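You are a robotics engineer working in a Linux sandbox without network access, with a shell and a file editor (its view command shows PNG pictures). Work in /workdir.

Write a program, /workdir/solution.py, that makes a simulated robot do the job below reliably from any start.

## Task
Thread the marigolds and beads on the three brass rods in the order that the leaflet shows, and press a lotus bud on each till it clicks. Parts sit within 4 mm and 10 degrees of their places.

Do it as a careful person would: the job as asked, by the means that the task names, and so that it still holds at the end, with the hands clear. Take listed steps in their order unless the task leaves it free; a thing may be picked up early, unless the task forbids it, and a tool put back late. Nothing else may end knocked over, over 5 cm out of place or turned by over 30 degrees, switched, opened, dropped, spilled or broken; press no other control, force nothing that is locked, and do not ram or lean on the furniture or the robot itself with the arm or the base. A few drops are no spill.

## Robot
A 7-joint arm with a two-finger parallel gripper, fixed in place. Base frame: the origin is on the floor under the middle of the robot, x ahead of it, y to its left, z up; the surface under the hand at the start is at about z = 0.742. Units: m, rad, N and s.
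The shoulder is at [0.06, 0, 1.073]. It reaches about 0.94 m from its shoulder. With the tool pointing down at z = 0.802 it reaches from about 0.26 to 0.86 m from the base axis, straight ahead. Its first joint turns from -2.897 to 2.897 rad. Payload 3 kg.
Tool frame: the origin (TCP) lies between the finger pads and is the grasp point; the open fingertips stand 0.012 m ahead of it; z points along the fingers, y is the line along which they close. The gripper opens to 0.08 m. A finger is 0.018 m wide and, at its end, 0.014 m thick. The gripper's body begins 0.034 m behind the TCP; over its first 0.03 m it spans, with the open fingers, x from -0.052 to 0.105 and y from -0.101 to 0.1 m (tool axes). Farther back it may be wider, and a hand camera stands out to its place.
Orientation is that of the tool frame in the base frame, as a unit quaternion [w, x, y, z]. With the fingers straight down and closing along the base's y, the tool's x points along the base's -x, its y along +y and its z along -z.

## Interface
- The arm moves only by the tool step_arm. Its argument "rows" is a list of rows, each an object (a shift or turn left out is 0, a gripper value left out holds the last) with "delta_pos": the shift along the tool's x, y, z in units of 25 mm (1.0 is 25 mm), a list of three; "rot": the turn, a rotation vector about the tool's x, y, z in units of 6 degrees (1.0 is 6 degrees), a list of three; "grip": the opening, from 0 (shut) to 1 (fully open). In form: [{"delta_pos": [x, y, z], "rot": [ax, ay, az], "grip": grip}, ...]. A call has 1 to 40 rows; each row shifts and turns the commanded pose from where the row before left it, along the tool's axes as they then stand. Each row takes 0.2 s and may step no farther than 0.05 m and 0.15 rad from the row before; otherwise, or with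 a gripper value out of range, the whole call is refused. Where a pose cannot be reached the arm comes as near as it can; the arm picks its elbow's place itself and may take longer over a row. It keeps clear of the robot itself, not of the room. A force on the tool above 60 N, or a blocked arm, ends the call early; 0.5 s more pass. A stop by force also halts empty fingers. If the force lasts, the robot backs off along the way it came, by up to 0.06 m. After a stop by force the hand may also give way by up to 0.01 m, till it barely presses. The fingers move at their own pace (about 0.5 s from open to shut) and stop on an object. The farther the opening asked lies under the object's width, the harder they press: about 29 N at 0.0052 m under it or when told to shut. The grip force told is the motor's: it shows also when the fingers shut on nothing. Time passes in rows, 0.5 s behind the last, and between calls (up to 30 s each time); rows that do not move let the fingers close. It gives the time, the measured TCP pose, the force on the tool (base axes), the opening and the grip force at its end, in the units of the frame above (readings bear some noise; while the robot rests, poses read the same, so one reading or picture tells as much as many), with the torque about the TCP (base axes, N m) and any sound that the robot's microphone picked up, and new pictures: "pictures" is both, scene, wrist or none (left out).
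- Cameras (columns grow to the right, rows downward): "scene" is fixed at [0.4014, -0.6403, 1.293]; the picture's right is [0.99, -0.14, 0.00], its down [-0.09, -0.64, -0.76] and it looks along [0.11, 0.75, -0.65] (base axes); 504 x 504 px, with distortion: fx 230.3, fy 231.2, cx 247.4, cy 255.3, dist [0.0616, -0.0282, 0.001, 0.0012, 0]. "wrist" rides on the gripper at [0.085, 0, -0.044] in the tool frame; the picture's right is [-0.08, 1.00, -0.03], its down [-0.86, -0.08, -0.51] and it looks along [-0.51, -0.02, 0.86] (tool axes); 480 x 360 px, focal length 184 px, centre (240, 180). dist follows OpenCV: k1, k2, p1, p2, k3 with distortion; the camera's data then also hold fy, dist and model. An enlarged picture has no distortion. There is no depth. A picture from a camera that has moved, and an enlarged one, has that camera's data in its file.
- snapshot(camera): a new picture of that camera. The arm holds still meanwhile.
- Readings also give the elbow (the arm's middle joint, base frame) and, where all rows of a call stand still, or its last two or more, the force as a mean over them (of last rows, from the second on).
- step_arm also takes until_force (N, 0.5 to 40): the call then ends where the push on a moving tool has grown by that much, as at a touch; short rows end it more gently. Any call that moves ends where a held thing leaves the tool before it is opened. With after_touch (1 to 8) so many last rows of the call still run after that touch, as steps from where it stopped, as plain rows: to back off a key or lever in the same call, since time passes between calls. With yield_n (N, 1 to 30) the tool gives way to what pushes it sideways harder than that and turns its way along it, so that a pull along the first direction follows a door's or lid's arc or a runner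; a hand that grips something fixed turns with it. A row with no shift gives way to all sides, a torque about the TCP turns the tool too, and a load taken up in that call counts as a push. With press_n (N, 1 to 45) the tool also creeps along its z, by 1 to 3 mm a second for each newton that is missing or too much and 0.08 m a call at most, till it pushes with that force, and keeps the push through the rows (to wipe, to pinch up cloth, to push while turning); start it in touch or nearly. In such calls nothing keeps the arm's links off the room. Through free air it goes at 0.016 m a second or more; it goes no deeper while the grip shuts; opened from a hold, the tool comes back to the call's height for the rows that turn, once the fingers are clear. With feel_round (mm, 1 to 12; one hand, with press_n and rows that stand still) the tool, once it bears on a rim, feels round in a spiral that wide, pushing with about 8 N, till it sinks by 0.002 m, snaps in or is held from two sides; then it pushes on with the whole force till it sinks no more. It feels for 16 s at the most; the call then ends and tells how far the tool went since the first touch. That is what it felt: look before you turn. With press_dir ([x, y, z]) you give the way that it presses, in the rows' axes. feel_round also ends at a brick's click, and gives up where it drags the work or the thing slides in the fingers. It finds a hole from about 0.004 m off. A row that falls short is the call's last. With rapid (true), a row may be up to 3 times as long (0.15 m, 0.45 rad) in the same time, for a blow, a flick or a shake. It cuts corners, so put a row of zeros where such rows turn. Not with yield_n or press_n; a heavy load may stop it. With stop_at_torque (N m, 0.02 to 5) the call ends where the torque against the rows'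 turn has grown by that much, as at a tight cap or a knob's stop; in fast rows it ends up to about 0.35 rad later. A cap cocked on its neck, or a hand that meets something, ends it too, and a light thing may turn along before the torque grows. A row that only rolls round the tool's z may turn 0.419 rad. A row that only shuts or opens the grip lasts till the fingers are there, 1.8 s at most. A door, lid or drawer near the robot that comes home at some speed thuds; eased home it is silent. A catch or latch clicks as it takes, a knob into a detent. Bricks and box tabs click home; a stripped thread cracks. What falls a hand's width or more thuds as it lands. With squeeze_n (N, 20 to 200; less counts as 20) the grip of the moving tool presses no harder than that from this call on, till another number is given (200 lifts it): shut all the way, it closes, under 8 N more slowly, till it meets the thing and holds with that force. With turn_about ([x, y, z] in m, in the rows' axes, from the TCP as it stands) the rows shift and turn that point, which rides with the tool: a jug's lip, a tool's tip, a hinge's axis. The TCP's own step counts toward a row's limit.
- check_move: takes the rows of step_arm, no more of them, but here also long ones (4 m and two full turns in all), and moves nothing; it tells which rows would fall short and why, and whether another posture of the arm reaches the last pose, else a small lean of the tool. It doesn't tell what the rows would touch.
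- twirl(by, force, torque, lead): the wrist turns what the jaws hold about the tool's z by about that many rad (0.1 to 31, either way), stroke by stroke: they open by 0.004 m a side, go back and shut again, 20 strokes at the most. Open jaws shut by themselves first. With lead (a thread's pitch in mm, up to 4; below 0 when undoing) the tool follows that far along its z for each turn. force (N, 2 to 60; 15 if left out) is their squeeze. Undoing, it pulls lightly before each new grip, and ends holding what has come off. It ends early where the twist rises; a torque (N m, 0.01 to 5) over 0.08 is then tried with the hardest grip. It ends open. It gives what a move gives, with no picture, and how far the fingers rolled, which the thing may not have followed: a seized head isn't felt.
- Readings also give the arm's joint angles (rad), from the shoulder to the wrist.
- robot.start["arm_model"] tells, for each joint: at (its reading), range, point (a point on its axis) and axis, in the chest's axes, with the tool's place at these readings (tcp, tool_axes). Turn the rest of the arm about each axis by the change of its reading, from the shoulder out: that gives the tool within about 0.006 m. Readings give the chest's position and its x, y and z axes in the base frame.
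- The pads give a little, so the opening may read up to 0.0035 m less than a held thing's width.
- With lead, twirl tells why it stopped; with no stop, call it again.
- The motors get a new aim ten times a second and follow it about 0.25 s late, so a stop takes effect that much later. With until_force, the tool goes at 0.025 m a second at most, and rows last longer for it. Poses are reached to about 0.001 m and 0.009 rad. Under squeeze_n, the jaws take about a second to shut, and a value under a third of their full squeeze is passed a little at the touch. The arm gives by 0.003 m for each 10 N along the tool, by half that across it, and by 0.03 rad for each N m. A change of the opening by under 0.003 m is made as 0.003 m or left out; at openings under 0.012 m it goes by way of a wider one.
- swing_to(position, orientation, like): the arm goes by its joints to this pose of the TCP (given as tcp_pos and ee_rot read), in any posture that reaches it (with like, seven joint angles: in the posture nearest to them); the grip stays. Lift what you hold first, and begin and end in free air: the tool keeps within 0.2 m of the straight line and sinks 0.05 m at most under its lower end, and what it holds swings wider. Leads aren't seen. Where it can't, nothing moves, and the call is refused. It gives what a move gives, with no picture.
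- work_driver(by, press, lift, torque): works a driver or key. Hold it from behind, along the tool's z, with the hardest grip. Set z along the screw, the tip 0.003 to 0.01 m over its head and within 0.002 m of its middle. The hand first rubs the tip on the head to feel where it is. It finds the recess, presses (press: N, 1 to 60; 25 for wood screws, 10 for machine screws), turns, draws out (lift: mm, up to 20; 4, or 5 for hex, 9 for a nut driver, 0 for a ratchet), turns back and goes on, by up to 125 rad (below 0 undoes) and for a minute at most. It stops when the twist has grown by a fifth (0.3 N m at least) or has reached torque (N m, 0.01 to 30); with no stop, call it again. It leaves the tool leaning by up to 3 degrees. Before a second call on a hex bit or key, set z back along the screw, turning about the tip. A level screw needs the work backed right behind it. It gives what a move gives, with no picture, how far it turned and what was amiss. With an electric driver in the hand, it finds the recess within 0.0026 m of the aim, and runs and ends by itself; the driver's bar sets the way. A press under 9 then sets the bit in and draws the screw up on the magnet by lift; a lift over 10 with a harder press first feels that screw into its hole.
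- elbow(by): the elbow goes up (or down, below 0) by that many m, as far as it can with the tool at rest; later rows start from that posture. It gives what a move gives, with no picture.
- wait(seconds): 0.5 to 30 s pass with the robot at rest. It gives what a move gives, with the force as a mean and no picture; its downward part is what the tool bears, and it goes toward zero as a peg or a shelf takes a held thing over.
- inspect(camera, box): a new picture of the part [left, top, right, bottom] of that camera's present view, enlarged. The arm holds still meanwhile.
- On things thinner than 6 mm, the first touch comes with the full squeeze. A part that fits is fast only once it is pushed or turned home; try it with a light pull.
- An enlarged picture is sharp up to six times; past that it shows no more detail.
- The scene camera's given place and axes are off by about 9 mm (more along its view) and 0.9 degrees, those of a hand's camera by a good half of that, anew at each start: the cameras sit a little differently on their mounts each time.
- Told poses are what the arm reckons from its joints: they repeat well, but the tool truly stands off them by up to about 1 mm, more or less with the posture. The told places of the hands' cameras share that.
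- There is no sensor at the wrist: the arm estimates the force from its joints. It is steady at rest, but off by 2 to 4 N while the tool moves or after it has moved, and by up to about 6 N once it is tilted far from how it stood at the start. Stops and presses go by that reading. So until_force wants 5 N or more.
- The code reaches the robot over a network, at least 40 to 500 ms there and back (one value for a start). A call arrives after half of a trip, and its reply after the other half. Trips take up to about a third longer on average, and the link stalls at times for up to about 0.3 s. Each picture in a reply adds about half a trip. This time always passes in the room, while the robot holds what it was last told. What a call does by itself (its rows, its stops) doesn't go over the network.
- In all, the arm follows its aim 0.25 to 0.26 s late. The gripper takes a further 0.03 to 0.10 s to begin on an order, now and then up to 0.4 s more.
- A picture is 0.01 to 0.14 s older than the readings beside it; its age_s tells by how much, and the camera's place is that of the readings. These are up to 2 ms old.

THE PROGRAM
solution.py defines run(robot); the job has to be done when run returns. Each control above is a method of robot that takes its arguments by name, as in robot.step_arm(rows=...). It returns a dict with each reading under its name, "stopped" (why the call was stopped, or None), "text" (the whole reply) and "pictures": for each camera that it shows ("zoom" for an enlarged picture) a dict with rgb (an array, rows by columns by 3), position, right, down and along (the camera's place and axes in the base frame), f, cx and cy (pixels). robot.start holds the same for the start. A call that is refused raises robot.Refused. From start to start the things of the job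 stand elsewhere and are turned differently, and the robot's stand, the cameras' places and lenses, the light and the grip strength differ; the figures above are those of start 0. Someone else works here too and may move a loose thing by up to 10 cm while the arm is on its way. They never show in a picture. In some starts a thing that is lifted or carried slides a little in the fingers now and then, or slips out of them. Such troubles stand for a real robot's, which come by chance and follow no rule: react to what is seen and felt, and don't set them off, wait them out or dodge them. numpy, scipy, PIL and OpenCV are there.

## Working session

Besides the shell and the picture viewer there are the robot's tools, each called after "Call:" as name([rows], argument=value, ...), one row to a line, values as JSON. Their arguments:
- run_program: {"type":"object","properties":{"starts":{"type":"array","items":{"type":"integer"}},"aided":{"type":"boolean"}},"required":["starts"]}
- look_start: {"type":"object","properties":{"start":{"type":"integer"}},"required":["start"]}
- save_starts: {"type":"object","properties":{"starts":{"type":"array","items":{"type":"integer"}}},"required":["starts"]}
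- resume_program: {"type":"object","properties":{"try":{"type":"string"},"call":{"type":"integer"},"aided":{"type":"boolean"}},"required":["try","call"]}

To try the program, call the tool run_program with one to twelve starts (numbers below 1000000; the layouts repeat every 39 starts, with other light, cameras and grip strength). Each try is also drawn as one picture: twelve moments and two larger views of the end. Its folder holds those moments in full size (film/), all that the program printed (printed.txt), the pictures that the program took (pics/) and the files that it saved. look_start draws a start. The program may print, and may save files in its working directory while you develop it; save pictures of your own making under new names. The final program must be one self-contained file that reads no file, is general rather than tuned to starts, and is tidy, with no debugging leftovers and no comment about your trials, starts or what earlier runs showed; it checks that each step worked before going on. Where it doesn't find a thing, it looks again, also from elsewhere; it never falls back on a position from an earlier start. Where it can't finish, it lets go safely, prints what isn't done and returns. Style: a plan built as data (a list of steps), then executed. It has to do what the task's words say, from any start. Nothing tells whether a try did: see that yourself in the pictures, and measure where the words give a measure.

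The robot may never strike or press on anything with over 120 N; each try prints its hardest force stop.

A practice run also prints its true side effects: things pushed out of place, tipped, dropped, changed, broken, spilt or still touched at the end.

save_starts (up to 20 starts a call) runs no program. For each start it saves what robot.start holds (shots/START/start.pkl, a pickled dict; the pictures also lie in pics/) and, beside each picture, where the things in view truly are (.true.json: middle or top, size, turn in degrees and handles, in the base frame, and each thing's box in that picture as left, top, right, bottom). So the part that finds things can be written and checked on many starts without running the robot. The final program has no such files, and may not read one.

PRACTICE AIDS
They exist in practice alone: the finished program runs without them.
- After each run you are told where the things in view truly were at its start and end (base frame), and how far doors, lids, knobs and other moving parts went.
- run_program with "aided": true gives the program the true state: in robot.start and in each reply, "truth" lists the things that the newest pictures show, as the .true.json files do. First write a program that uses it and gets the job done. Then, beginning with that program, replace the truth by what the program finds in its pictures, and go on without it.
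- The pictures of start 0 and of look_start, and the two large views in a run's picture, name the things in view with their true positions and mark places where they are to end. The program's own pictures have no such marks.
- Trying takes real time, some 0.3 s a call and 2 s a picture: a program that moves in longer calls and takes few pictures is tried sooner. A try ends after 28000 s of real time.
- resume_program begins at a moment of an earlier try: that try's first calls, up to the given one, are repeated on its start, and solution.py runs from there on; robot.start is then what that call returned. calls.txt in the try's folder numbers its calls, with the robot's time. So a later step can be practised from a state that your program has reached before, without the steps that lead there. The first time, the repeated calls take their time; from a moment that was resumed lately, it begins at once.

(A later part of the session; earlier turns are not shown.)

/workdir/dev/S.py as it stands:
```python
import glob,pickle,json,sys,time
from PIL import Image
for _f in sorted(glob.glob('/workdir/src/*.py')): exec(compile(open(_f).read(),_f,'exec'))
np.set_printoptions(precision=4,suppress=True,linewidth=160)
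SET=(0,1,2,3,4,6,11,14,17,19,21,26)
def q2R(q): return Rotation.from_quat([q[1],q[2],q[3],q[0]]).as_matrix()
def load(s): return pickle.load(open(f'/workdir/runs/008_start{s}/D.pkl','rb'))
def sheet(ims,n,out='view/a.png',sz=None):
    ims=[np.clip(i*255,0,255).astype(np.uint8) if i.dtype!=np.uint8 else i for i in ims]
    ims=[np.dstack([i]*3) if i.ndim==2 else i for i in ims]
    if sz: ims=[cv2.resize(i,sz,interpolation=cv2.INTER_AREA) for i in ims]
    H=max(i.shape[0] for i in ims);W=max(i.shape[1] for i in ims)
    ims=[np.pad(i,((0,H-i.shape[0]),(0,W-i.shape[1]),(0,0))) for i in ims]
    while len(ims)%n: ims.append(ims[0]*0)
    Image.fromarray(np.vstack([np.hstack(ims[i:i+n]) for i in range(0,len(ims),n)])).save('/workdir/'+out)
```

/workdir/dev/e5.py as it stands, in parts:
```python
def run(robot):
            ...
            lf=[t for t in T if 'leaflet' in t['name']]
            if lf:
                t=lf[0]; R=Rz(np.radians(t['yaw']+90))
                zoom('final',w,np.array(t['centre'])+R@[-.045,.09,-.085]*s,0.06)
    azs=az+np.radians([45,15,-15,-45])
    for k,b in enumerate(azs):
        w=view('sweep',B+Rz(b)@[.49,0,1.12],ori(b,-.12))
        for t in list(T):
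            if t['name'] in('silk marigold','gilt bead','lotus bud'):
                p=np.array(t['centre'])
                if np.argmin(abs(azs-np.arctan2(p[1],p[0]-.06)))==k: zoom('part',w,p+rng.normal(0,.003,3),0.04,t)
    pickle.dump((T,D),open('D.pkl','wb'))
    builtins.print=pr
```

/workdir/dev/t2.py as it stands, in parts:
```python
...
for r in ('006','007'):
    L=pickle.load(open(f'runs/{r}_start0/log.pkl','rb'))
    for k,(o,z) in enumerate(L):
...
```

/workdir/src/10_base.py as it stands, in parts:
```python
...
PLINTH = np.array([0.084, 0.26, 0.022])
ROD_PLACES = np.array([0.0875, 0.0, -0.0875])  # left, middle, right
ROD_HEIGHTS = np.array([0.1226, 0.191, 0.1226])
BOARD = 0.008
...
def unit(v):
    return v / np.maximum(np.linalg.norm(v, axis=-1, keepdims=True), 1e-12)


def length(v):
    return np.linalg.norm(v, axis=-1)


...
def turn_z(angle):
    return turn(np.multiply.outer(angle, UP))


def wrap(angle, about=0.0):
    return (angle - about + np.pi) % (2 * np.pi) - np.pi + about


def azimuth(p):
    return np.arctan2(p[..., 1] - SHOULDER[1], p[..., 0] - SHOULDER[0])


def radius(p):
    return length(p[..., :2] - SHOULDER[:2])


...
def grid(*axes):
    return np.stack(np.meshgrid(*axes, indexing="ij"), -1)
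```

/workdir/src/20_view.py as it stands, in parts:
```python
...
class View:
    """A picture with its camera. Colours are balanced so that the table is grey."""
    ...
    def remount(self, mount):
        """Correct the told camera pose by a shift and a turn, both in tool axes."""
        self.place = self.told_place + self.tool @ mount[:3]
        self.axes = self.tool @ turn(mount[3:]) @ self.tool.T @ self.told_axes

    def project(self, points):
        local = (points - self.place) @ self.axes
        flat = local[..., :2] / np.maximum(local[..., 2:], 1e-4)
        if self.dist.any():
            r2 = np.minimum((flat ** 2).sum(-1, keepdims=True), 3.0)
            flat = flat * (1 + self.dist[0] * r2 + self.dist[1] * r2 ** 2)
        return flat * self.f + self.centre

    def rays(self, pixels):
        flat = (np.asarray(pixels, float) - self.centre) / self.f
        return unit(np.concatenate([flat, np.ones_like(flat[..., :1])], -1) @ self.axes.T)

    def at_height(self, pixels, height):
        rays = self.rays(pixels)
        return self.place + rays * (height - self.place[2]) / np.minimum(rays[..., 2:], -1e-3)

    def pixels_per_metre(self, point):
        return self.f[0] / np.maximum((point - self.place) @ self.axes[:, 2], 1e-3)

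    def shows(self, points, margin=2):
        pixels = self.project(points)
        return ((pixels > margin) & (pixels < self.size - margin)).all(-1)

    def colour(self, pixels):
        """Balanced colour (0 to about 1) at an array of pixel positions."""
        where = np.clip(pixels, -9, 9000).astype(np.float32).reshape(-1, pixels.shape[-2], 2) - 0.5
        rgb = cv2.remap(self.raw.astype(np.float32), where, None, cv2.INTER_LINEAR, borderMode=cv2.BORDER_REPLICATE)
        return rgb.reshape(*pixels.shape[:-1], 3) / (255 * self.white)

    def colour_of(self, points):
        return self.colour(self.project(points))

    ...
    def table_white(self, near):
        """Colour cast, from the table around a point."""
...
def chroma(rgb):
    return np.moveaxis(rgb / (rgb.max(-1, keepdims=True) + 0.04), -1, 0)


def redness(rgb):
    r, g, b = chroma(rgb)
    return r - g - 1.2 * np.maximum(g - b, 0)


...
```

View /workdir/view/a.png

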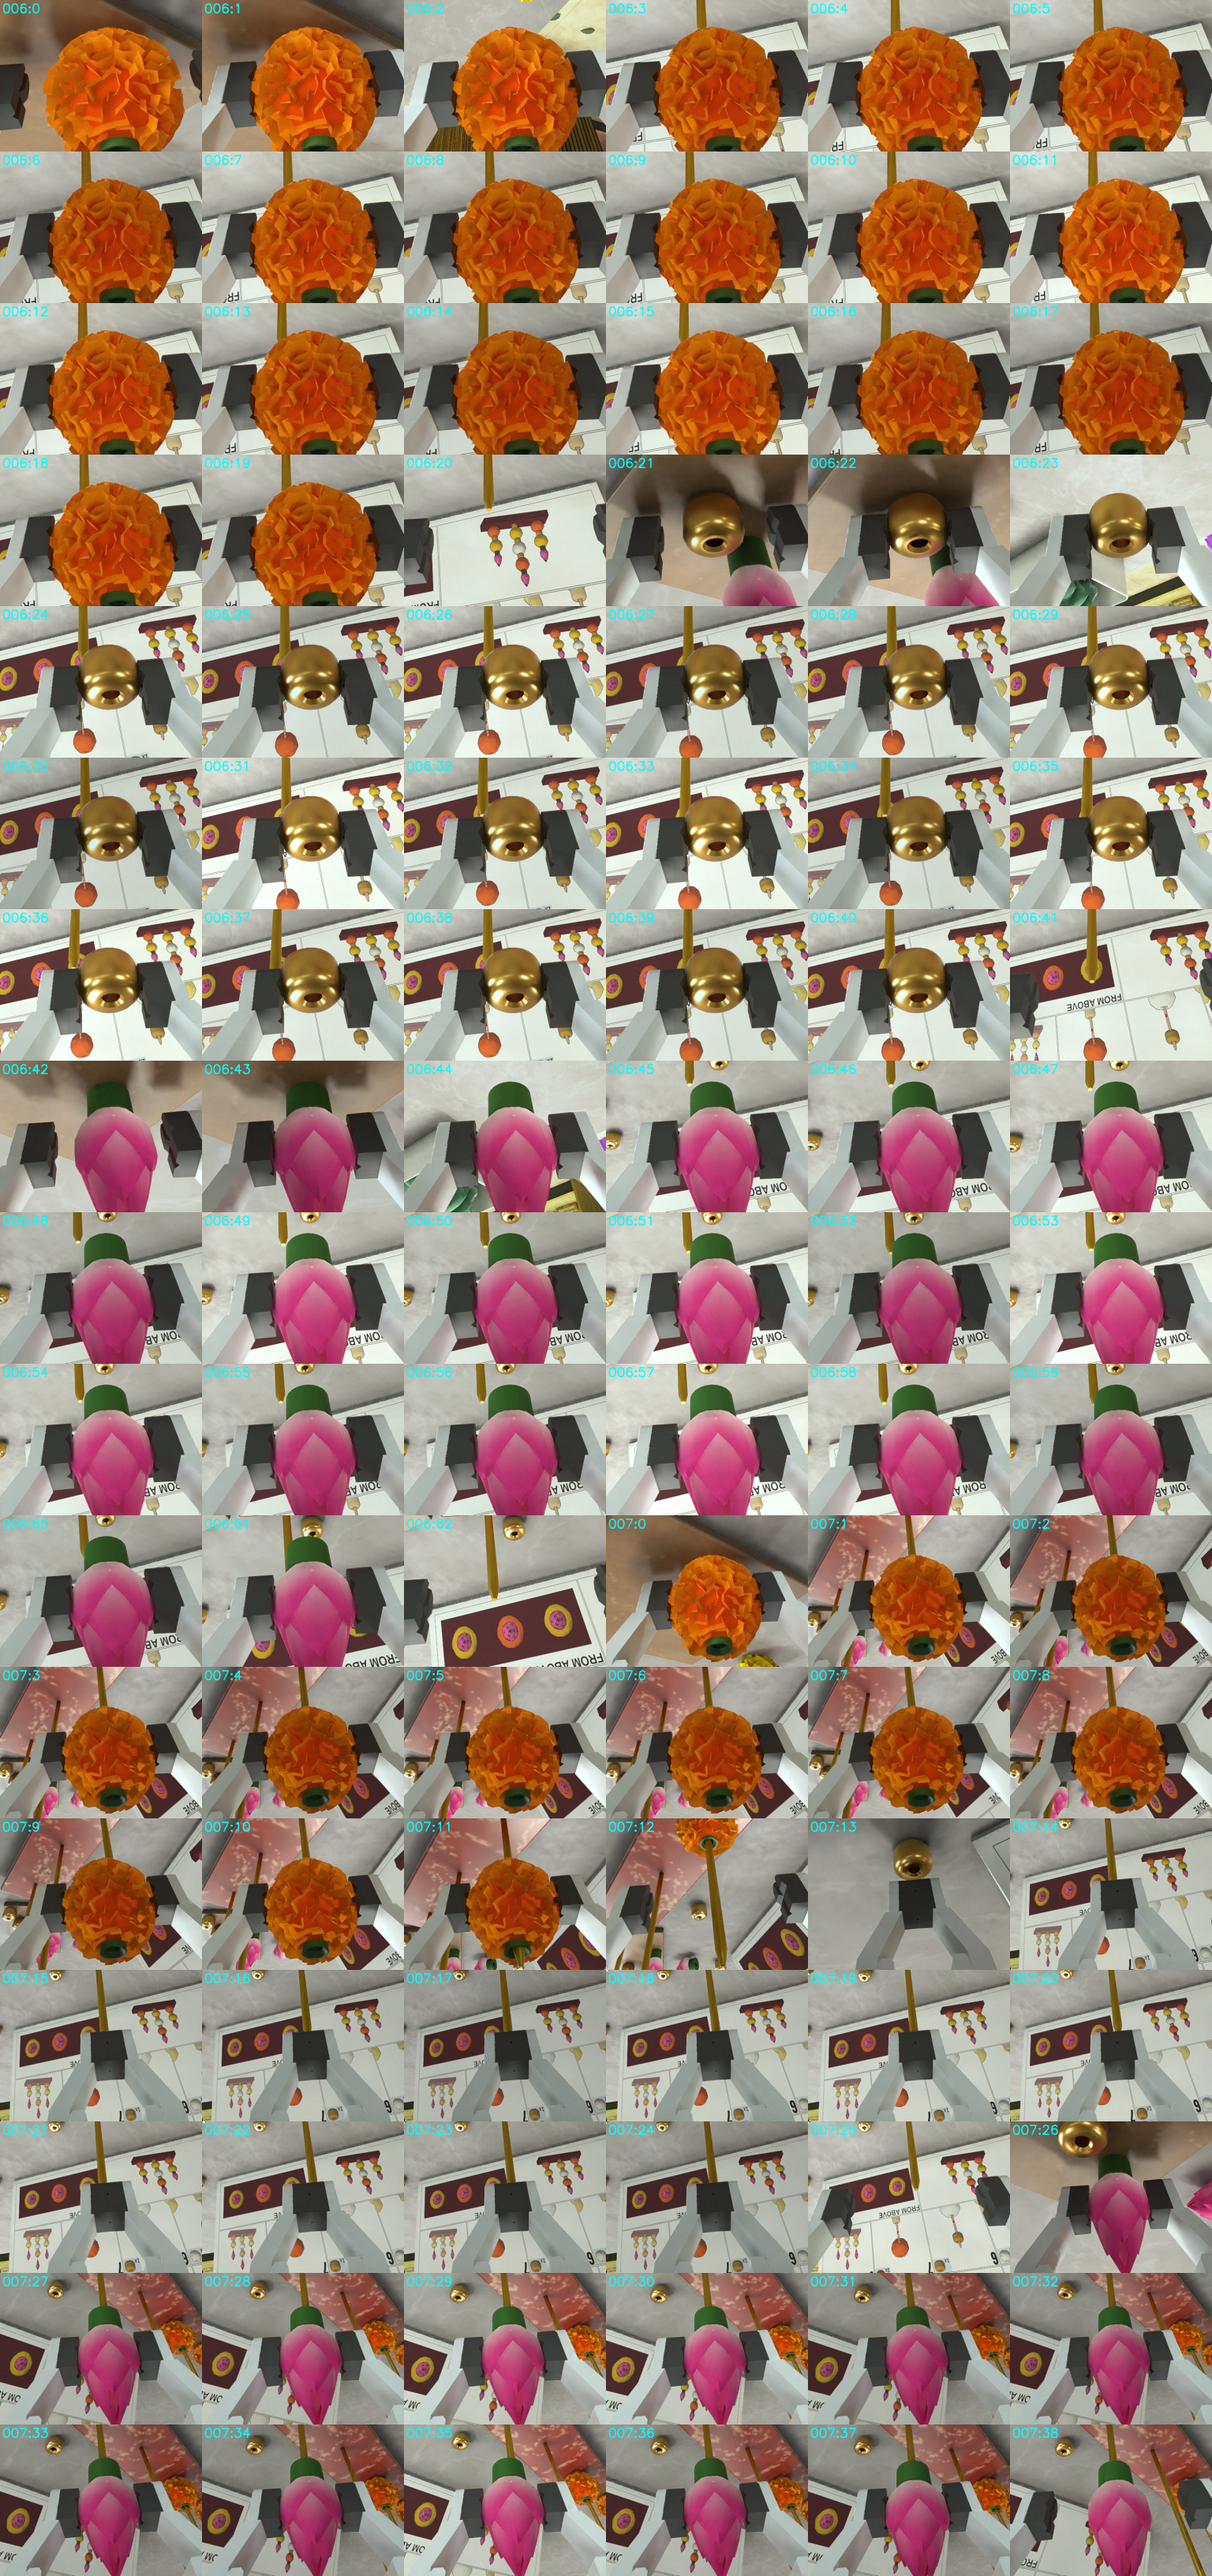

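```bash
cd /workdir && cat > src/30_fit.py <<'E'
# ---------------------------------------------------------------- fitting shapes to pictures

@dataclass
class Piece:
    """A convex piece of a thing. Its tint is a colour measure that steps down at its outline."""
    points: np.ndarray
    tint: callable
    noise: float = 0.0002  # how rough the outline is (m)
    samples: int = 48
    counts: callable = None  # tells which points of the outline can be relied on


def lathe(profile, sides=40):
    """Points of a turned shape, from (radius, height) pairs."""
    angles = np.linspace(0, 2 * np.pi, sides, endpoint=False)
    return np.array([[r * np.cos(a), r * np.sin(a), h] for r, h in profile for a in angles])


def block(low, high):
    return grid(*zip(low, high)).reshape(-1, 3)


def outline(view, piece, place):
    """Evenly spread points of a piece's outline: on the piece, in the picture, and their normals."""
    pixels = view.project(place(piece.points))
    ring = cv2.convexHull(pixels.astype(np.float32), returnPoints=False)[:, 0]
    ring = np.append(ring, ring[0])
    sides = np.diff(pixels[ring], axis=0)
    run = np.append(0, np.cumsum(length(sides)))
    at = np.interp((np.arange(piece.samples) + 0.5) * run[-1] / piece.samples, run, np.arange(len(ring)))
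    side, share = np.minimum(at.astype(int), len(sides) - 1), (at % 1)[:, None]
    points = piece.points[ring[side]] * (1 - share) + piece.points[ring[side + 1]] * share
    keep = view.shows(place(points), 4)
    if piece.counts:
        keep &= piece.counts(points)
    return points[keep], view.project(place(points[keep])), unit(sides[side[keep]])[:, ::-1] * [1, -1]


def find_edges(view, piece, place, reach):
    """Look for the piece's edge up to reach (m) either side of its outline."""
    points, pixels, normals = outline(view, piece, place)
    if len(points) < 3:
        return None
    density = view.pixels_per_metre(place(points))
    span = max(reach * np.median(density), 2.0)
    width = max(span / 8, 1.0)
    offsets = np.arange(-span - 3 * width, span + 3 * width, 0.5)
    lines = pixels[:, None] + offsets[:, None] * normals[:, None]
    across = (normals[:, ::-1] * [1, -1])[:, None]
    tint = piece.tint(np.mean([view.colour(lines + k * across) for k in (-1.5, 0, 1.5)], axis=0))
    steps = -5 * width * ndimage.gaussian_filter1d(tint, 2 * width, axis=1, order=1, mode="nearest")
    steps = length(steps) if steps.ndim == 3 else steps
    best = (steps * np.where(abs(offsets) <= span, 1 - 0.5 * (offsets / span) ** 2, 0)).argmax(1)
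    before, peak, after = (steps[np.arange(len(best)), np.clip(best + k, 0, len(offsets) - 1)] for k in (-1, 0, 1))
    shift = np.clip(0.5 * (after - before) / np.maximum(2 * peak - before - after, 1e-9), -1, 1)
    found = pixels + (offsets[best] + 0.5 * shift)[:, None] * normals
    clear = (peak > 0.06) & (peak >= before) & (peak >= after)
    return points, found, normals, clear / np.hypot(piece.noise * density, 0.5)


def fit_outlines(sightings, place, guess, spread, reaches):
    """Fit a pose to (view, piece) pairs. place(pose, points) sets the points out in the room.

    Gives the pose and the share of the outlines on which an edge was seen.
    """
    guess = np.array(guess, float)
    pose = guess

    def misses(pose):
        return np.concatenate([((view.project(place(pose, points)) - found) * normals).sum(1) * weights
                               for view, (points, found, normals, weights) in edges])

    def residuals(change):
        miss = misses(guess + change * spread)
        return np.append(np.sign(miss) * np.sqrt(np.log1p((miss / slack) ** 2)) * slack / 2, change)

    for reach in reaches:
        edges = [(view, find_edges(view, piece, lambda p: place(pose, p), reach)) for view, piece in sightings]
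        edges = [(view, edge) for view, edge in edges if edge is not None]
        if not edges:
            return guess, 0.0
        slack = max(1.0, reach / 0.001)
        pose = guess + least_squares(residuals, (pose - guess) / spread, method="lm", ftol=1e-4).x * spread
    weights = np.concatenate([edge[3] for _, edge in edges])
    return pose, np.mean((weights > 0) & (abs(misses(pose)) < 2.5))


def find_mount(views):
    """How the hand's camera truly sits, from points that several of its pictures share."""
    sift = cv2.SIFT_create(900, contrastThreshold=0.01, enable_precise_upscale=True)
    marks = [sift.detectAndCompute(cv2.cvtColor(view.raw, cv2.COLOR_RGB2GRAY), None) for view in views]
    pairs = []
    for i, (spots_a, looks_a) in enumerate(marks):
        for j, (spots_b, looks_b) in enumerate(marks[:i]):
            both = np.array([(spots_a[m.queryIdx].pt, spots_b[m.trainIdx].pt)
                             for m, rival in cv2.BFMatcher().knnMatch(looks_a, looks_b, k=2)
                             if m.distance < 0.7 * rival.distance]).reshape(-1, 2, 2) + 0.5
            pairs.append((views[i], views[j], both[length(both[:, 0] - both[:, 1]) > 3]))

    def misses(mount):
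        for view in views:
            view.remount(mount)
        out = []
        for a, b, both in pairs:
            ray_a, ray_b, base = a.rays(both[:, 0]), b.rays(both[:, 1]), b.place - a.place
            lever = np.hypot(length(np.cross(base, ray_a)), length(np.cross(base, ray_b))) + 1e-9
            out.append(np.cross(ray_a, ray_b) @ base / lever * a.f[0])
        return np.concatenate(out)

    mount = np.zeros(6)
    for limit in (8, 2, 0.8):
        keep = abs(misses(mount)) < limit
        mount = least_squares(lambda m: np.append(misses(m)[keep], 10 * m), mount,
                              loss="cauchy", f_scale=limit / 4, x_scale=0.01).x
    return mount


E
cat > src/40_plinth.py <<'E'
# ---------------------------------------------------------------- the plinth and its rods

def locate_plinth(views, near, span):
    """Best place (x, y, yaw) for the plinth's red top around a point, and how well it matches."""
    cell = 0.004
    offsets = np.arange(-span - 0.16, span + 0.16, cell)
    points = grid(near[0] + offsets, near[1] + offsets, [near[2] + 0.015])[:, :, 0]
    shown = [view.shows(points) for view in views]
    red = sum(np.clip(redness(view.colour_of(points)) / 0.15 - 0.6, 0, 1) * seen for view, seen in zip(views, shown))
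    red = (red / np.maximum(sum(shown), 1)).astype(np.float32)
    around = grid(*[np.arange(-40, 41) * cell] * 2)
    allowed = (length(points[..., :2] - near[:2]) < span) & (radius(points) > 0.25) & (radius(points) < 0.8)
    best = (-1, None)
    for yaw in np.radians(np.arange(0, 180, 3)):
        beyond = (abs(around @ turn_z(yaw)[:2, :2]) - PLINTH[:2] / 2).max(-1)
        top, rim = beyond < 0, (beyond > 0.004) & (beyond < 0.024)
        match = cv2.filter2D(red, -1, (top / top.sum() - rim / rim.sum()).astype(np.float32)) * allowed
        spot = points[np.unravel_index(match.argmax(), match.shape)]
        if match.max() > best[0]:
            best = (match.max(), np.array([spot[0], spot[1], wrap(2 * yaw, 2 * azimuth(spot)) / 2]))
    return best[1], best[0]


E
cat > dev/t3.py <<'E'
from S import *
for s in range(39):
    o=pickle.load(open(f'shots/{s}/start.pkl','rb'))
    T=json.load(open(f'shots/{s}/pics/000_scene.true.json'))
    T=T if isinstance(T,list) else T['things']
    pl=[t for t in T if 'plinth' in t['name']][0]
    vs=[]
    for k in('scene','wrist'):
        v=View(o['pictures'][k]); v.white=v.table_white(o['tcp_pos']); vs.append(v)
    t=time.time()
    p,m=locate_plinth(vs,np.r_[o['tcp_pos'][:2],.742],.6)
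    print(s,((p[:2]-pl['centre'][:2])*1000).round(),round(np.degrees(wrap(2*(p[2]-np.radians(pl['yaw']+90))))/2),round(m,2),round(time.time()-t,1),round(length(p[:2]-o['tcp_pos'][:2]),2),end=' | ')
E
python dev/t3.py
```

```text
0 [-13. -13.] -1 0.55 0.7 0.37 | 1 [ 9. 19.] 0 0.51 0.7 0.5 | 2 [-0.  6.] 1 0.88 0.7 0.06 | 3 [-3. -2.] -1 0.69 0.7 0.22 | 4 [-29.  34.] -5 0.61 0.7 0.38 | 5 [-0. -0.] 0 0.84 0.7 0.12 | 6 [5. 1.] 1 0.67 0.7 0.35 | 7 [3. 5.] -1 0.83 0.7 0.1 | 8 [-9. 12.] 0 0.83 0.7 0.14 | 9 [-11.   1.] -1 0.63 0.7 0.38 | 10 [-10.  -8.] 1 0.56 0.7 0.23 | 11 [ 5. -9.] 1 0.73 0.7 0.2 | 12 [23. 14.] 1 0.5 0.7 0.4 | 13 [-12.   1.] -3 0.7 0.7 0.39 | 14 [ 8. -0.] 1 0.76 0.7 0.23 | 15 [11. -3.] 7 0.62 0.7 0.38 | 16 [-4.  8.] -2 0.85 0.7 0.07 | 17 [7. 3.] -1 0.69 0.7 0.13 | 18 [-4. 10.] 2 0.6 0.7 0.38 | 19 [-21.   0.] -3 0.78 0.7 0.5 | 20 [-2. -4.] 0 0.7 0.7 0.37 | 21 [-8.  9.] 0 0.83 0.7 0.21 | 22 [-3. -2.] 0 0.81 0.7 0.21 | 23 [-12.  18.] -1 0.77 0.7 0.25 | 24 [1. 4.] 0 0.88 0.7 0.13 | 25 [-7. 10.] 0 0.81 0.7 0.39 | 26 [2. 5.] 1 0.84 0.7 0.24 | 27 [-15.   6.] -1 0.75 0.7 0.22 | 28 [-7.  4.] 0 0.67 0.7 0.21 | 29 [-4.  8.] 2 0.84 0.7 0.38 | 30 [-4. -9.] 1 0.83 0.7 0.2 | 31 [ 4. -7.] 0 0.76 0.7 0.16 | 32 [6. 0.] 1 0.66 0.7 0.3 | 33 [-1.  1.] 1 0.82 0.7 0.36 | 34 [-2.  3.] 1 0.65 0.7 0.28 | 35 [ 2. -2.] 0 0.89 0.7 0.14 | 36 [-6.  1.] -1 0.61 0.7 0.11 | 37 [-1. -3.] 1 0.89 0.7 0.25 | 38 [9. 5.] 0 0.75 0.7 0.08 | 
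```

```bash
cd /workdir && cat >> src/40_plinth.py <<'E'
def on_plinth(pose, points):
    """Points of the plinth in the room. Its pose is x, y, the table's height, yaw and scale."""
    return pose[:3] + pose[4] * points @ turn_z(pose[3]).T


def brightness(rgb):
    return np.log(rgb[..., :2].mean(-1) + 0.05)


def contrast(rgb):
    r, g, b = chroma(rgb)
    return np.stack([r - g, g - b, 0.4 * brightness(rgb)], -1)


def rod_pieces(rod, bare):
    """The top stretch of a rod, as long as it is bare, and its bright flat end."""
    end = np.array([0, ROD_PLACES[rod], ROD_HEIGHTS[rod]])
    shaft = lathe([(ROD_RADIUS, -bare), (ROD_RADIUS, -ROD_TAPER), (ROD_END, 0)]) + end
    return [Piece(shaft, contrast, counts=lambda p: (p[:, 2] > end[2] - bare + 1e-4) & (p[:, 2] < end[2] - 1e-4)),
            Piece(lathe([(ROD_END, 0)]) + end, brightness, samples=16)]


ROD_RADIUS, ROD_TAPER, ROD_END = 0.003, 0.005, 0.0014
SLAB = Piece(block(PLINTH * [-0.5, -0.5, 0], PLINTH * [0.5, 0.5, 1]), redness, noise=0.0008, samples=80)


E
cat > dev/t4.py <<'E'
from S import *
ims=[];C={}
for s in SET:
    T,D=load(s); pl=T[0]
    w=View(D[1][2]).table_white(D[1][1]['tcp_pos'])
    V=[(tag,View(c,q2R(o['ee_rot']),white=w),i) for tag,o,c,i in D]
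    t=time.time()
    m4=find_mount([v for t,v,i in V if t in('cal',)])
    m=find_mount([v for t,v,i in V if t in('start','over','cal','sweep')])
    for _,v,_ in V: v.remount(m)
    cal=[v for t,v,i in V if t=='cal']
    p,q=locate_plinth(cal,np.r_[pl['centre'][:2],.742],.08)
    pose,q=fit_outlines([(v,SLAB) for v in cal],on_plinth,[p[0],p[1],.742,p[2],1],np.array([.02,.02,.02,.1,.1]),(.015,.006,.003))
    tr=np.array([*pl['centre'][:2],pl['foot_top_z'][0],np.radians(pl['yaw']+90),pl['size'][0]/.26])
    e=pose-tr; e[3]=wrap(2*e[3])/2
    print(s,(m*1000).round(1),((m4-m)*1000).round(1),(e*1000).round(1),round(q,2),round(time.time()-t,1),pl['size'])
    C[s]=(w,m,pose)
    for tag,v,i in V:
        if tag=='tip' and i==1:
            im=v.raw.copy()
            tip=on_plinth(pose,np.array([0,ROD_PLACES[i],ROD_HEIGHTS[i]])); u=v.project(tip).astype(int)
            im=cv2.resize(cv2.getRectSubPix(im,(60,60),(float(u[0])-.5,float(u[1])-.5)),None,fx=3,fy=3)
            for pc in rod_pieces(i,.02):
                for q in outline(v,pc,lambda p:on_plinth(pose,p))[1]: cv2.circle(im,tuple(((q-u+30)*3).astype(int)),1,(0,0,255),-1)
            ims.append(im)
pickle.dump(C,open('dev/cal.pkl','wb'))
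sheet(ims,8)
E
python dev/t4.py
```

```text
0 [ 4.9 -3.3 -3.8 -2.   4.6  3.6] [-0.1  0.2 -0.3  0.2  2.3  1.2] [ -0.8   1.9   3.1  -4.1 -26.8] 0.56 1.4 [0.278, 0.09, 0.204]
1 [ 0.4  5.  -1.7 -8.4 -8.3  0.1] [ 0.1 -0.1 -0.  -0.8  1.   1.3] [ -0.5   1.    2.    2.3 -14.4] 0.62 1.4 [0.258, 0.083, 0.189]
2 [ 0.  -3.6 -1.6  0.4  0.9  7.1] [-0.2 -0.4 -0.7 -0.5  3.5 -2.2] [ -0.6   0.6   1.5  -1.5 -11.5] 0.68 1.3 [0.259, 0.084, 0.19]
3 [ 2.1  2.5 -2.9  2.1 -6.6 -1.3] [ 0.3  0.3 -0.  -1.2 -0.3  5.9] [ -1.1   2.    2.4   8.5 -22.4] 0.65 1.3 [0.273, 0.088, 0.201]
4 [ 2.8  1.7 -4.8  6.5 -1.7 -0.7] [-0.6 -0.1 -0.2  0.2  1.8 -1. ] [ -0.2   0.8   0.5   8.7 -17.2] 0.62 1.4 [0.278, 0.09, 0.204]
6 [-3.1  4.4  2.3 -2.7 -7.9 -1.4] [-0.3 -0.1 -0.3 -0.5 -0.6  0.1] [  0.4   4.    2.4   9.9 -36.6] 0.49 1.5 [0.281, 0.091, 0.206]
11 [ 0.9 -4.5 -1.7 -1.3  3.6 -2.4] [ 0.5  0.  -0.2 -0.8  0.9  2.7] [ -0.7   0.5   1.1   6.5 -11.3] 0.71 1.5 [0.248, 0.08, 0.182]
14 [ 7.  -3.5  1.3 -5.4 -4.4  7.4] [ 0.7  1.2 -0.8  4.3  2.2 -2.4] [  1.   -2.4   4.   11.  -17.8] 0.69 1.5 [0.262, 0.085, 0.192]
17 [ 1.5 -1.3 -0.2 -0.4  3.6 -0.1] [ 0.7  0.4  0.1  1.4 -0.4  0. ] [  0.5  -0.2   1.4   0.1 -12.7] 0.67 1.4 [0.257, 0.083, 0.189]
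19 [-4.9 -1.1 10.9  0.3 -2.3  0.3] [ 2.5  1.2  0.2  1.1 -4.4  4.4] [ 2.4 -0.6 -3.5 -4.  -0. ] 0.63 1.6 [0.242, 0.078, 0.178]
21 [ 0.5 -4.5 -0.9 -1.2  3.7 -1.7] [ 1.1  1.1  0.4  3.6 -2.2  0.3] [-0.1 -1.3 -0.8 -1.2 -9.7] 0.66 1.4 [0.252, 0.081, 0.185]
26 [2.2 0.6 1.3 7.4 1.6 8.6] [-0.2 -0.2 -0.2  0.2  0.3 -2.7] [  2.5  -1.4   3.7  -0.6 -29. ] 0.57 1.5 [0.246, 0.079, 0.181]
```

View /workdir/view/a.png

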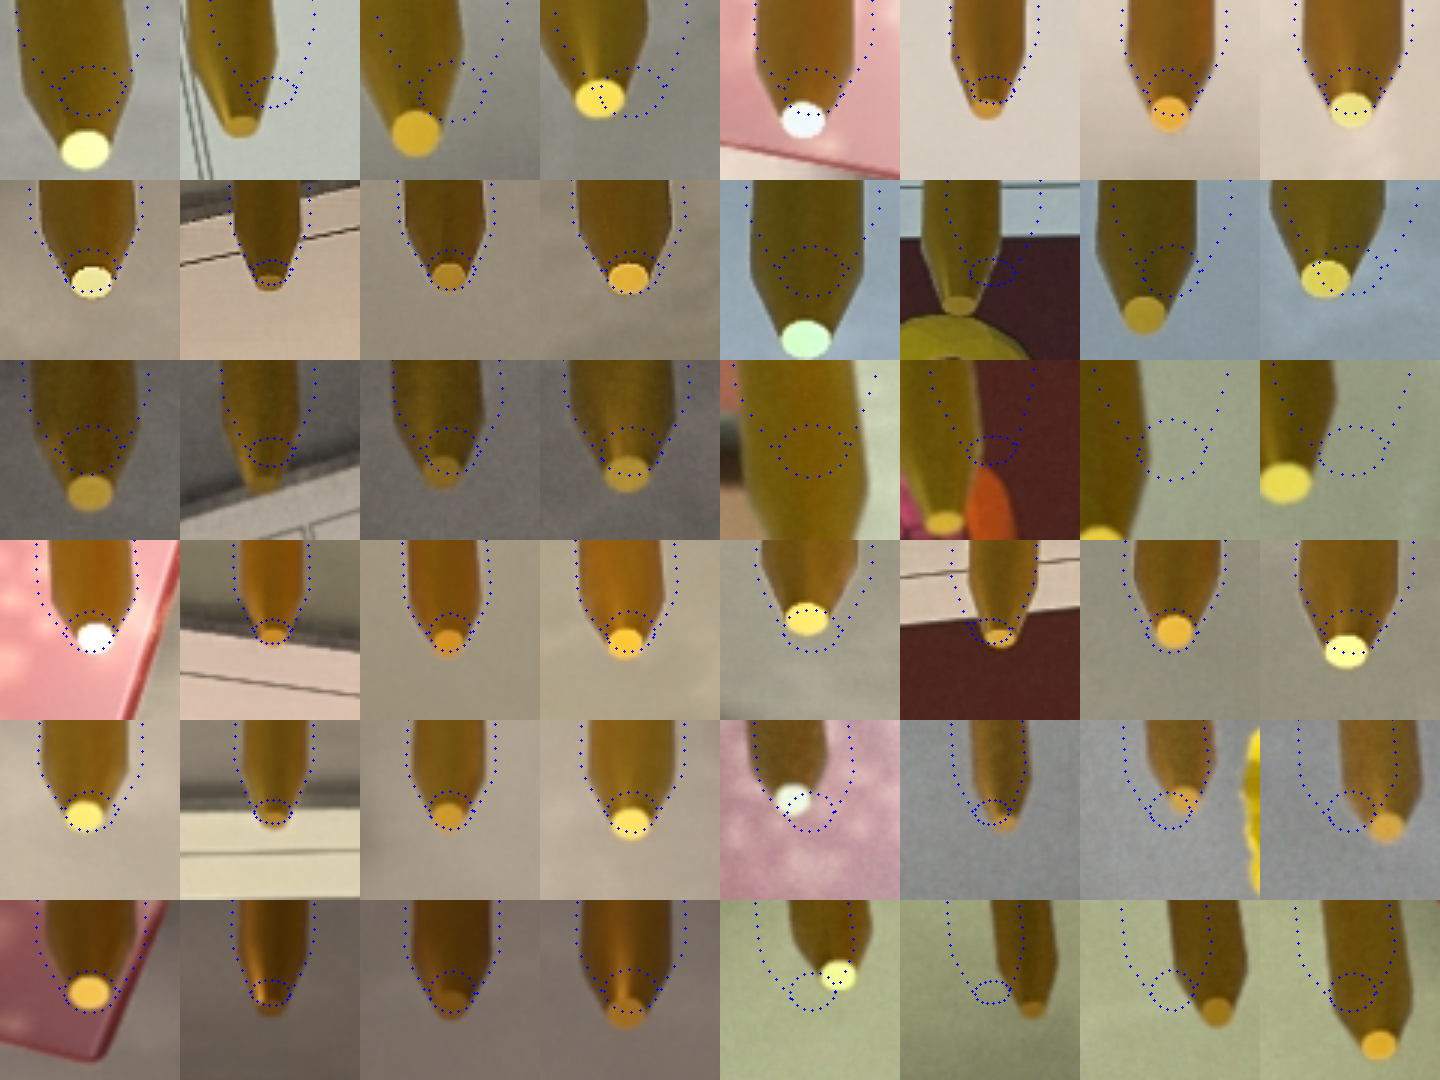

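```bash
cd /workdir && python - <<'E'
import re
s=open('src/30_fit.py').read()
s=s.replace('''def find_mount(views):''','''def slide_outlines(view, pieces, place, span):
    """Slide the outlines over the picture by up to span (m). Gives the best shift (pixels) and its score."""
    density = float(view.pixels_per_metre(place(pieces[0].points.mean(0))))
    far, blur = int(min(span * density, 200)), max(1.0, 0.00015 * density)
    image = view.image(blur)
    score = 0
    for piece in pieces:
        tint = np.atleast_3d(piece.tint(image))
        down, right = (np.pad(g * 2.5 * blur, ((far, far), (far, far), (0, 0))) for g in np.gradient(tint, axis=(0, 1)))
        _, pixels, normals = outline(view, piece, place)
        for (u, v), normal in zip(pixels.astype(int), normals):
            window = np.s_[v:v + 2 * far + 1, u:u + 2 * far + 1]
            step = -normal[0] * right[window] - normal[1] * down[window]
            step = length(step) if step.shape[2] > 1 else step[..., 0]
            score = score + np.tanh(step / 0.15) / len(pixels) / len(pieces)
    if np.ndim(score) == 0:
        return np.zeros(2), 0.0
    return np.array(np.unravel_index(score.argmax(), score.shape))[::-1] - far, score.max()


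def find_mount(views):''')
open('src/30_fit.py','w').write(s)
s=open('src/40_plinth.py').read()
s=s[:s.index('def rod_pieces')]+'''def sight_tip(view, near, scale, bare, span):
    """Pixel of a rod's tip that is expected near a point, and how sure that is (0 to 1)."""
    cone = [(ROD_RADIUS, -bare), (ROD_RADIUS, -ROD_TAPER), (ROD_END, 0)]
    pieces = [Piece(lathe(cone), contrast, counts=lambda p: (p[:, 2] > 1e-4 - bare) & (p[:, 2] < -ROD_TAPER)),
              Piece(lathe(cone[1:]), contrast, counts=lambda p: (p[:, 2] > 1e-4 - ROD_TAPER) & (p[:, 2] < -1e-4)),
              Piece(lathe(cone[2:]), brightness, samples=24, counts=lambda p: p @ (view.place - near) > 0)]
    shift, score = slide_outlines(view, pieces, lambda p: near + scale * p, span)
    tip = view.at_height(view.project(near) + shift, near[2])
    shift, _ = fit_outlines([(view, piece) for piece in pieces], lambda d, p: tip + view.axes[:, :2] @ d + scale * p,
                            np.zeros(2), 0.002, (0.0005,))
    return view.project(tip + view.axes[:, :2] @ shift), score


def fit_rods(sightings, pose, mount):
    """Refine the plinth's pose and the camera's mount from (view, rod, pixel) sightings of the tips."""
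    def misses(x):
        out = []
        for view, rod, pixel in sightings:
            view.remount(x[5:])
            tip = on_plinth(x[:5], ROD_TIPS[rod])
            out.append((view.project(tip) - pixel) / view.pixels_per_metre(tip) / 0.00025)
        return np.append(out, (x[5:] - mount) / np.repeat([0.0008, 0.002], 3))

    fit = least_squares(misses, np.append(pose, mount), loss="soft_l1", f_scale=2)
    fit = least_squares(misses, fit.x, loss="cauchy", f_scale=3)
    return fit.x[:5], fit.x[5:], fit.fun


ROD_RADIUS, ROD_TAPER, ROD_END = 0.0025, 0.005, 0.001
ROD_TIPS = np.c_[np.zeros(3), ROD_PLACES, ROD_HEIGHTS]
SLAB = Piece(block(PLINTH * [-0.5, -0.5, 0], PLINTH * [0.5, 0.5, 1]), lambda rgb: np.clip(redness(rgb), 0.03, 0.3), noise=0.0008, samples=80)


'''
open('src/40_plinth.py','w').write(s)
E
cat > dev/t4.py <<'E'
from S import *
ims=[];C={}
for s in SET:
    T,D=load(s); pl=T[0]
    w=View(D[1][2]).table_white(D[1][1]['tcp_pos'])
    V=[(tag,View(c,q2R(o['ee_rot']),white=w),i) for tag,o,c,i in D]
    t=time.time()
    m=find_mount([v for t,v,i in V if t in('start','over','cal','sweep')])
    for _,v,_ in V: v.remount(m)
    cal=[v for t,v,i in V if t=='cal']
    p,q=locate_plinth(cal,np.r_[pl['centre'][:2],.742],.08)
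    pose,q=fit_outlines([(v,SLAB) for v in cal],on_plinth,[p[0],p[1],.742,p[2],1],np.array([.02,.02,.02,.1,.1]),(.015,.006,.003))
    tr=np.array([*pl['centre'][:2],pl['foot_top_z'][0],np.radians(pl['yaw']+90),pl['size'][0]/.26])
    e=pose-tr; e[3]=wrap(2*e[3])/2
    print(s,(e*1000).round(1),round(q,2))
    S=[];sc=[]
    for tag,v,i in V:
        if tag=='tip':
            u,q=sight_tip(v,on_plinth(pose,ROD_TIPS[i]),pose[4],.02,.01); S.append((v,i,u)); sc.append(q)
    pose,m2,f=fit_rods(S,pose,m)
    e=pose-tr; e[3]=wrap(2*e[3])/2
    print('  ',(e*1000).round(1),((m2-m)*1000).round(1),np.round(sc,2),(length(f[:-6].reshape(-1,2))*.25).round(1),round(time.time()-t,1))
    C[s]=(w,m2,pose)
    for v,i,u0 in S:
        if i==0:
            tip=v.at_height(u0,on_plinth(pose,ROD_TIPS[i])[2]); u=u0.astype(int)
            im=cv2.resize(cv2.getRectSubPix(v.raw,(50,50),(float(u[0])-.5,float(u[1])-.5)),None,fx=3,fy=3)
            for pc in (Piece(lathe([(ROD_RADIUS,-.02),(ROD_RADIUS,-ROD_TAPER),(ROD_END,0)]),0),Piece(lathe([(ROD_END,0)]),0,samples=10)):
                for q in outline(v,pc,lambda p:tip+pose[4]*p)[1]: cv2.circle(im,tuple(((q-u+25)*3).astype(int)),1,(0,0,255),-1)
            ims.append(im)
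pickle.dump(C,open('dev/cal.pkl','wb'))
sheet(ims,8)
E
python dev/t4.py
```

```text
0 [ -0.5   2.8   3.2  -4.2 -32.3] 0.57
   [-0.9  0.  -0.5 -4.6  6.5] [-0.5  0.1 -0.8  0.4  2.2  0.4] [0.93 0.98 0.95 0.99 0.86 0.96 0.99 0.96 0.94 0.95 0.98 0.51] [0.1 0.1 0.3 0.1 0.3 0.3 0.2 0.2 0.1 0.2 0.2 0.1] 1.9
1 [ -1.3   1.4   3.1   0.8 -19.2] 0.7
   [-0.7  0.6 -0.2 -2.6  3.7] [0.1 0.2 0.1 0.1 2.  1. ] [0.57 0.95 0.95 0.98 0.87 0.95 0.96 0.96 0.91 0.69 0.97 0.93] [0.1 0.1 0.1 0.1 0.2 0.1 0.2 0.2 0.1 0.2 0.1 0.2] 1.8
2 [ -1.    0.6   2.4  -2.9 -13.9] 0.78
   [-0.3  0.7 -1.3 -4.   7.3] [ 0.1  0.1 -0.6  0.7  1.8  0.6] [0.6  0.97 0.94 0.99 0.84 0.97 0.98 0.97 0.96 0.84 0.98 0.94] [0.1 0.1 0.1 0.2 0.2 0.1 0.1 0.2 0.1 0.1 0.2 0.1] 1.7
3 [ -1.5   1.3   3.3   7.8 -16.1] 0.69
   [-0.7  0.   0.   7.8  5.8] [-0.2 -0.7 -0.4 -3.   1.   0.1] [0.93 0.98 0.94 0.99 0.96 0.98 0.55 0.98 0.96 0.81 0.99 0.62] [0.4 0.1 0.3 0.2 0.4 0.2 3.2 0.2 0.3 0.4 0.2 0.1] 1.8
4 [ -0.6   1.    1.1   7.2 -19. ] 0.62
   [ 0.4  0.3 -0.6  6.7  4.7] [ 0.4 -0.1 -1.   0.1 -0.7  0.4] [0.53 0.96 0.92 0.93 0.82 0.96 0.95 0.95 0.55 0.72 0.96 0.91] [ 0.   0.1  0.1  0.4  0.   0.3  0.1  0.1 11.9  0.4  0.2  0.1] 1.7
6 [  0.4   3.2   0.8   9.  -27.8] 0.57
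   [ 0.1  0.4 -1.7  7.4  6.9] [-0.2  0.1 -0.5  0.9  0.7  0.1] [0.56 0.97 0.95 0.95 0.96 0.96 0.97 0.97 0.52 0.91 0.98 0.88] [0.1 0.3 0.4 0.2 0.1 0.1 0.1 0.3 5.4 0.4 0.1 0.2] 1.8
11 [-0.7  0.9  0.9  6.6 -7.3] 0.82
   [-0.4  0.4 -1.3  4.9  4.1] [-0.1  0.1 -0.  -0.5  1.  -0.4] [0.58 0.96 0.98 0.98 0.96 0.94 0.96 0.96 0.93 0.76 0.97 0.94] [0.1 0.1 0.1 0.3 0.2 0.1 0.1 0.1 0.1 0.3 0.  0.1] 1.8
14 [  0.6  -2.3   4.4   9.4 -13.7] 0.75
   [ 0.4 -1.5  1.9 12.8 -1.3] [-0.3  0.7 -0.8  0.7  2.  -1.9] [0.93 0.98 0.9  0.95 0.98 0.97 0.98 0.98 0.95 0.96 0.98 0.62] [0.2 0.2 0.6 0.4 0.5 0.3 0.2 0.2 0.3 0.4 0.1 0.1] 1.8
17 [ 0.1  0.1  0.9 -1.2 -3.8] 0.72
   [ 0.2 -0.1 -2.  -1.5  9.3] [-0.2  0.5 -0.3  1.4  2.2  0. ] [0.58 0.96 0.9  0.94 0.78 0.93 0.95 0.95 0.93 0.86 0.96 0.6 ] [0.  0.1 0.2 0.1 0.2 0.2 0.1 0.2 0.1 0.2 0.1 0.1] 1.7
19 [ 1.5  0.5 -3.7 -3.2 10.2] 0.75
   [ 0.7  0.4  0.8 -5.9  2.8] [-0.9  0.2 -1.9 -0.9  0.4  0.6] [0.48 0.91 0.97 0.96 0.89 0.94 0.92 0.92 0.94 0.78 0.93 0.92] [0.2 0.2 0.2 0.1 0.1 0.3 0.2 0.2 0.1 0.9 0.3 0.2] 1.9
21 [-0.3 -1.2 -1.6 -2.2 -5.5] 0.73
   [-0.1 -0.6 -1.3 -0.8  2.2] [-0.7  0.5 -0.2  0.4  1.  -0.9] [0.54 0.96 0.94 0.95 0.79 0.95 0.94 0.84 0.97 0.86 0.9  0.92] [0.1 0.2 0.2 0.2 0.3 0.1 0.2 0.2 0.1 0.3 0.  0.2] 1.8
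26 [  0.6   0.1   2.3  -3.6 -12.3] 0.74
   [ 0.4  0.4 -1.3 -1.7  6.7] [-0.2  0.2 -0.2  0.4  2.4 -0.4] [0.6  0.97 0.98 0.98 0.84 0.97 0.97 0.91 0.94 0.86 0.97 0.61] [0.1 0.2 0.1 0.2 0.3 0.1 0.1 0.1 0.2 0.2 0.1 0.1] 1.9
```

View /workdir/view/a.png

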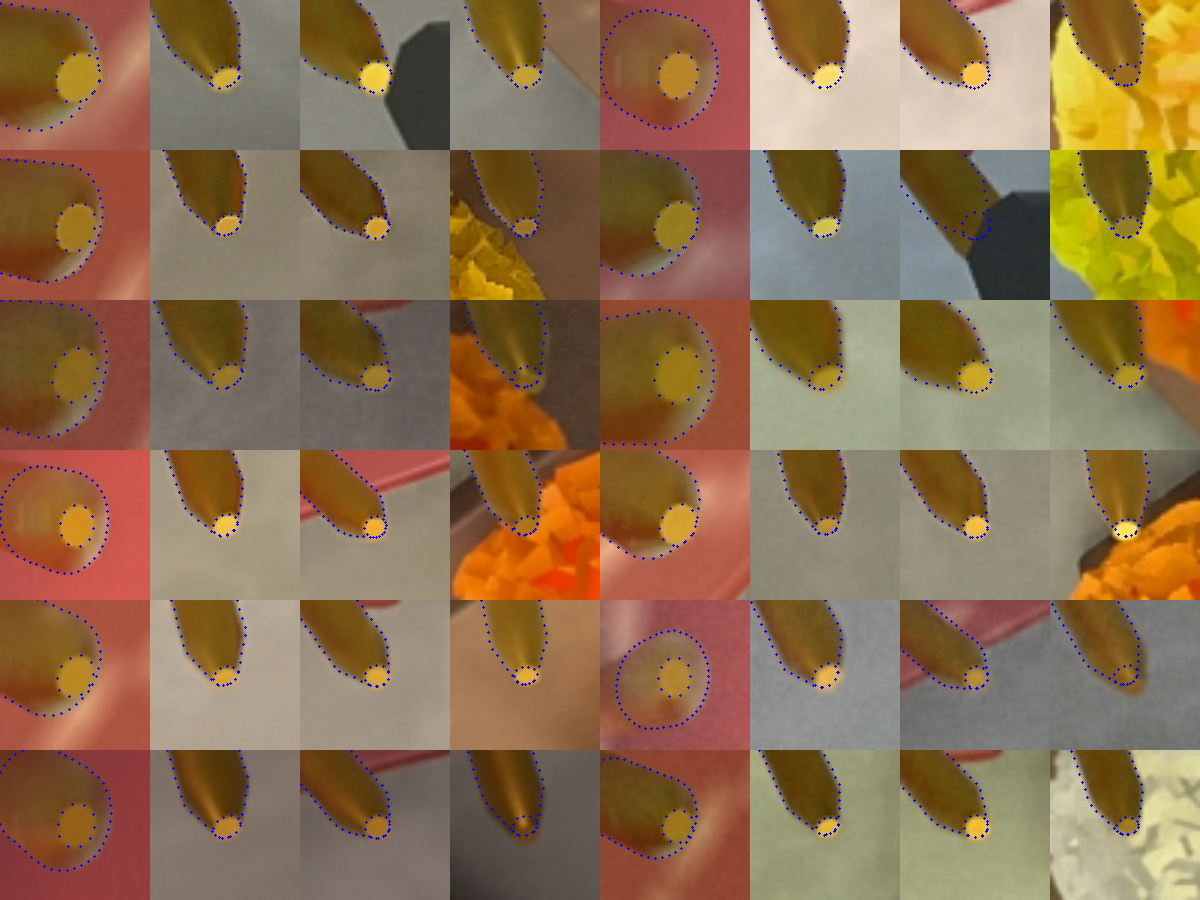

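```bash
cd /workdir && sed -i 's/ROD_PLACES = np.array(\[0.0875, 0.0, -0.0875\])/ROD_PLACES = np.array([0.088, 0.0, -0.088])/; s/\[0.1226, 0.191, 0.1226\]/[0.1228, 0.191, 0.1228]/' src/10_base.py && python dev/t4.py >/dev/null; cat > dev/t5.py <<'E'
from S import *
from collections import defaultdict
A=defaultdict(list)
for s in range(39):
    T=json.load(open(f'shots/{s}/pics/000_scene.true.json'));T=T if isinstance(T,list) else T['things']
    pl=T[0]; k=pl['size'][0]/.26
    for t in T:
        A[t['name'],t['tilt']>45].append([*(np.array(t['size'])/k),(t['centre'][2]-t['foot_top_z'][0])/k,t['tilt']])
for k,v in A.items(): print(k,len(v),(np.mean(v,0)*1000).round(2),(np.std(v,0)*1000).round(2))
print([v[-1] for v in A['lotus bud',True]])
w,m,pose=pickle.load(open('dev/cal.pkl','rb'))[0]
ims=[]
for r,k,name in (('006',23,'bead'),('007',11,'marigold'),('007',27,'bud')):
    o,z=pickle.load(open(f'runs/{r}_start0/log.pkl','rb'))[k]
    v=View(z['pictures']['zoom'],q2R(o['ee_rot']),m)
    t=min([t for t in z['truth'] if name in t['name']],key=lambda t:length(np.subtract(t['centre'],o['tcp_pos'])))
    c=np.array(t['centre']); print(t,o['tcp_pos'])
    im=cv2.resize(v.raw,None,fx=2,fy=2,interpolation=cv2.INTER_CUBIC)
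    a=np.linspace(0,np.pi/2,7)
    prof=dict(bead=[[(.006+.0055*np.cos(b),g*(.0025+.0055*np.sin(b))) for b in a for g in(1,-1)],[(.003,.0065)],[(.005,.008)]],
      marigold=[[(.006,.018),(.006,.015)],[(.025*np.cos(b),g*.018*np.sin(b)) for b in a for g in(1,-1)]],
      bud=[[(.009,-.025),(.009,-.014)],[(.009,-.015),(.013,-.009),(.0142,-.002),(.013,.006),(.008,.016),(.001,.025)]])[name]
    for p in prof:
        for q in outline(v,Piece(lathe(p),0,samples=60 if len(p)>1 else 20),lambda p:c+pose[4]*p)[1]: cv2.circle(im,tuple((q*2).astype(int)),2,(0,0,255),-1)
    ims.append(im[:,230:730])
sheet(ims,3)
E
python dev/t5.py
```

```text
('spire plinth', False) 39 [260.    83.93 190.94  95.52   0.  ] [0.   0.3  0.36 0.41 0.  ]
('silk marigold', False) 273 [49.93 47.54 36.03 18.04  0.  ] [0.33 0.25 0.3  0.41 0.  ]
('gilt bead', False) 190 [22.99 22.99 15.97  8.    0.  ] [0.3  0.3  0.24 0.43 0.  ]
('lotus bud', False) 78 [28.98 28.98 49.93 24.98  0.  ] [0.28 0.28 0.33 0.51 0.  ]
('lotus bud', True) 38 [   28.98    28.98    49.93    14.77 90000.  ] [0.29 0.29 0.33 1.04 0.  ]
('marigold board', False) 2 [333.59 149.18   8.29   4.14   0.  ] [10.65  4.74  0.03  0.02  0.  ]
[90, 90, 90, 90, 90, 90, 90, 90, 90, 90, 90, 90, 90, 90, 90, 90, 90, 90, 90, 90, 90, 90, 90, 90, 90, 90, 90, 90, 90, 90, 90, 90, 90, 90, 90, 90, 90, 90]
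{'name': 'gilt bead', 'centre': [0.507, -0.445, 1.022], 'size': [0.025, 0.025, 0.017], 'yaw': 91.0, 'tilt': 2, 'foot_top_z': [1.013, 1.031]} [0.5085, -0.4451, 1.0314]
{'name': 'silk marigold', 'centre': [0.582, -0.049, 0.85], 'size': [0.053, 0.051, 0.039], 'yaw': -110.0, 'tilt': 0, 'foot_top_z': [0.831, 0.87]} [0.5817, -0.0475, 0.8518]
{'name': 'lotus bud', 'centre': [0.518, -0.227, 0.899], 'size': [0.031, 0.031, 0.053], 'yaw': 32.0, 'tilt': 0, 'foot_top_z': [0.872, 0.926]} [0.5184, -0.2255, 0.9001]
```

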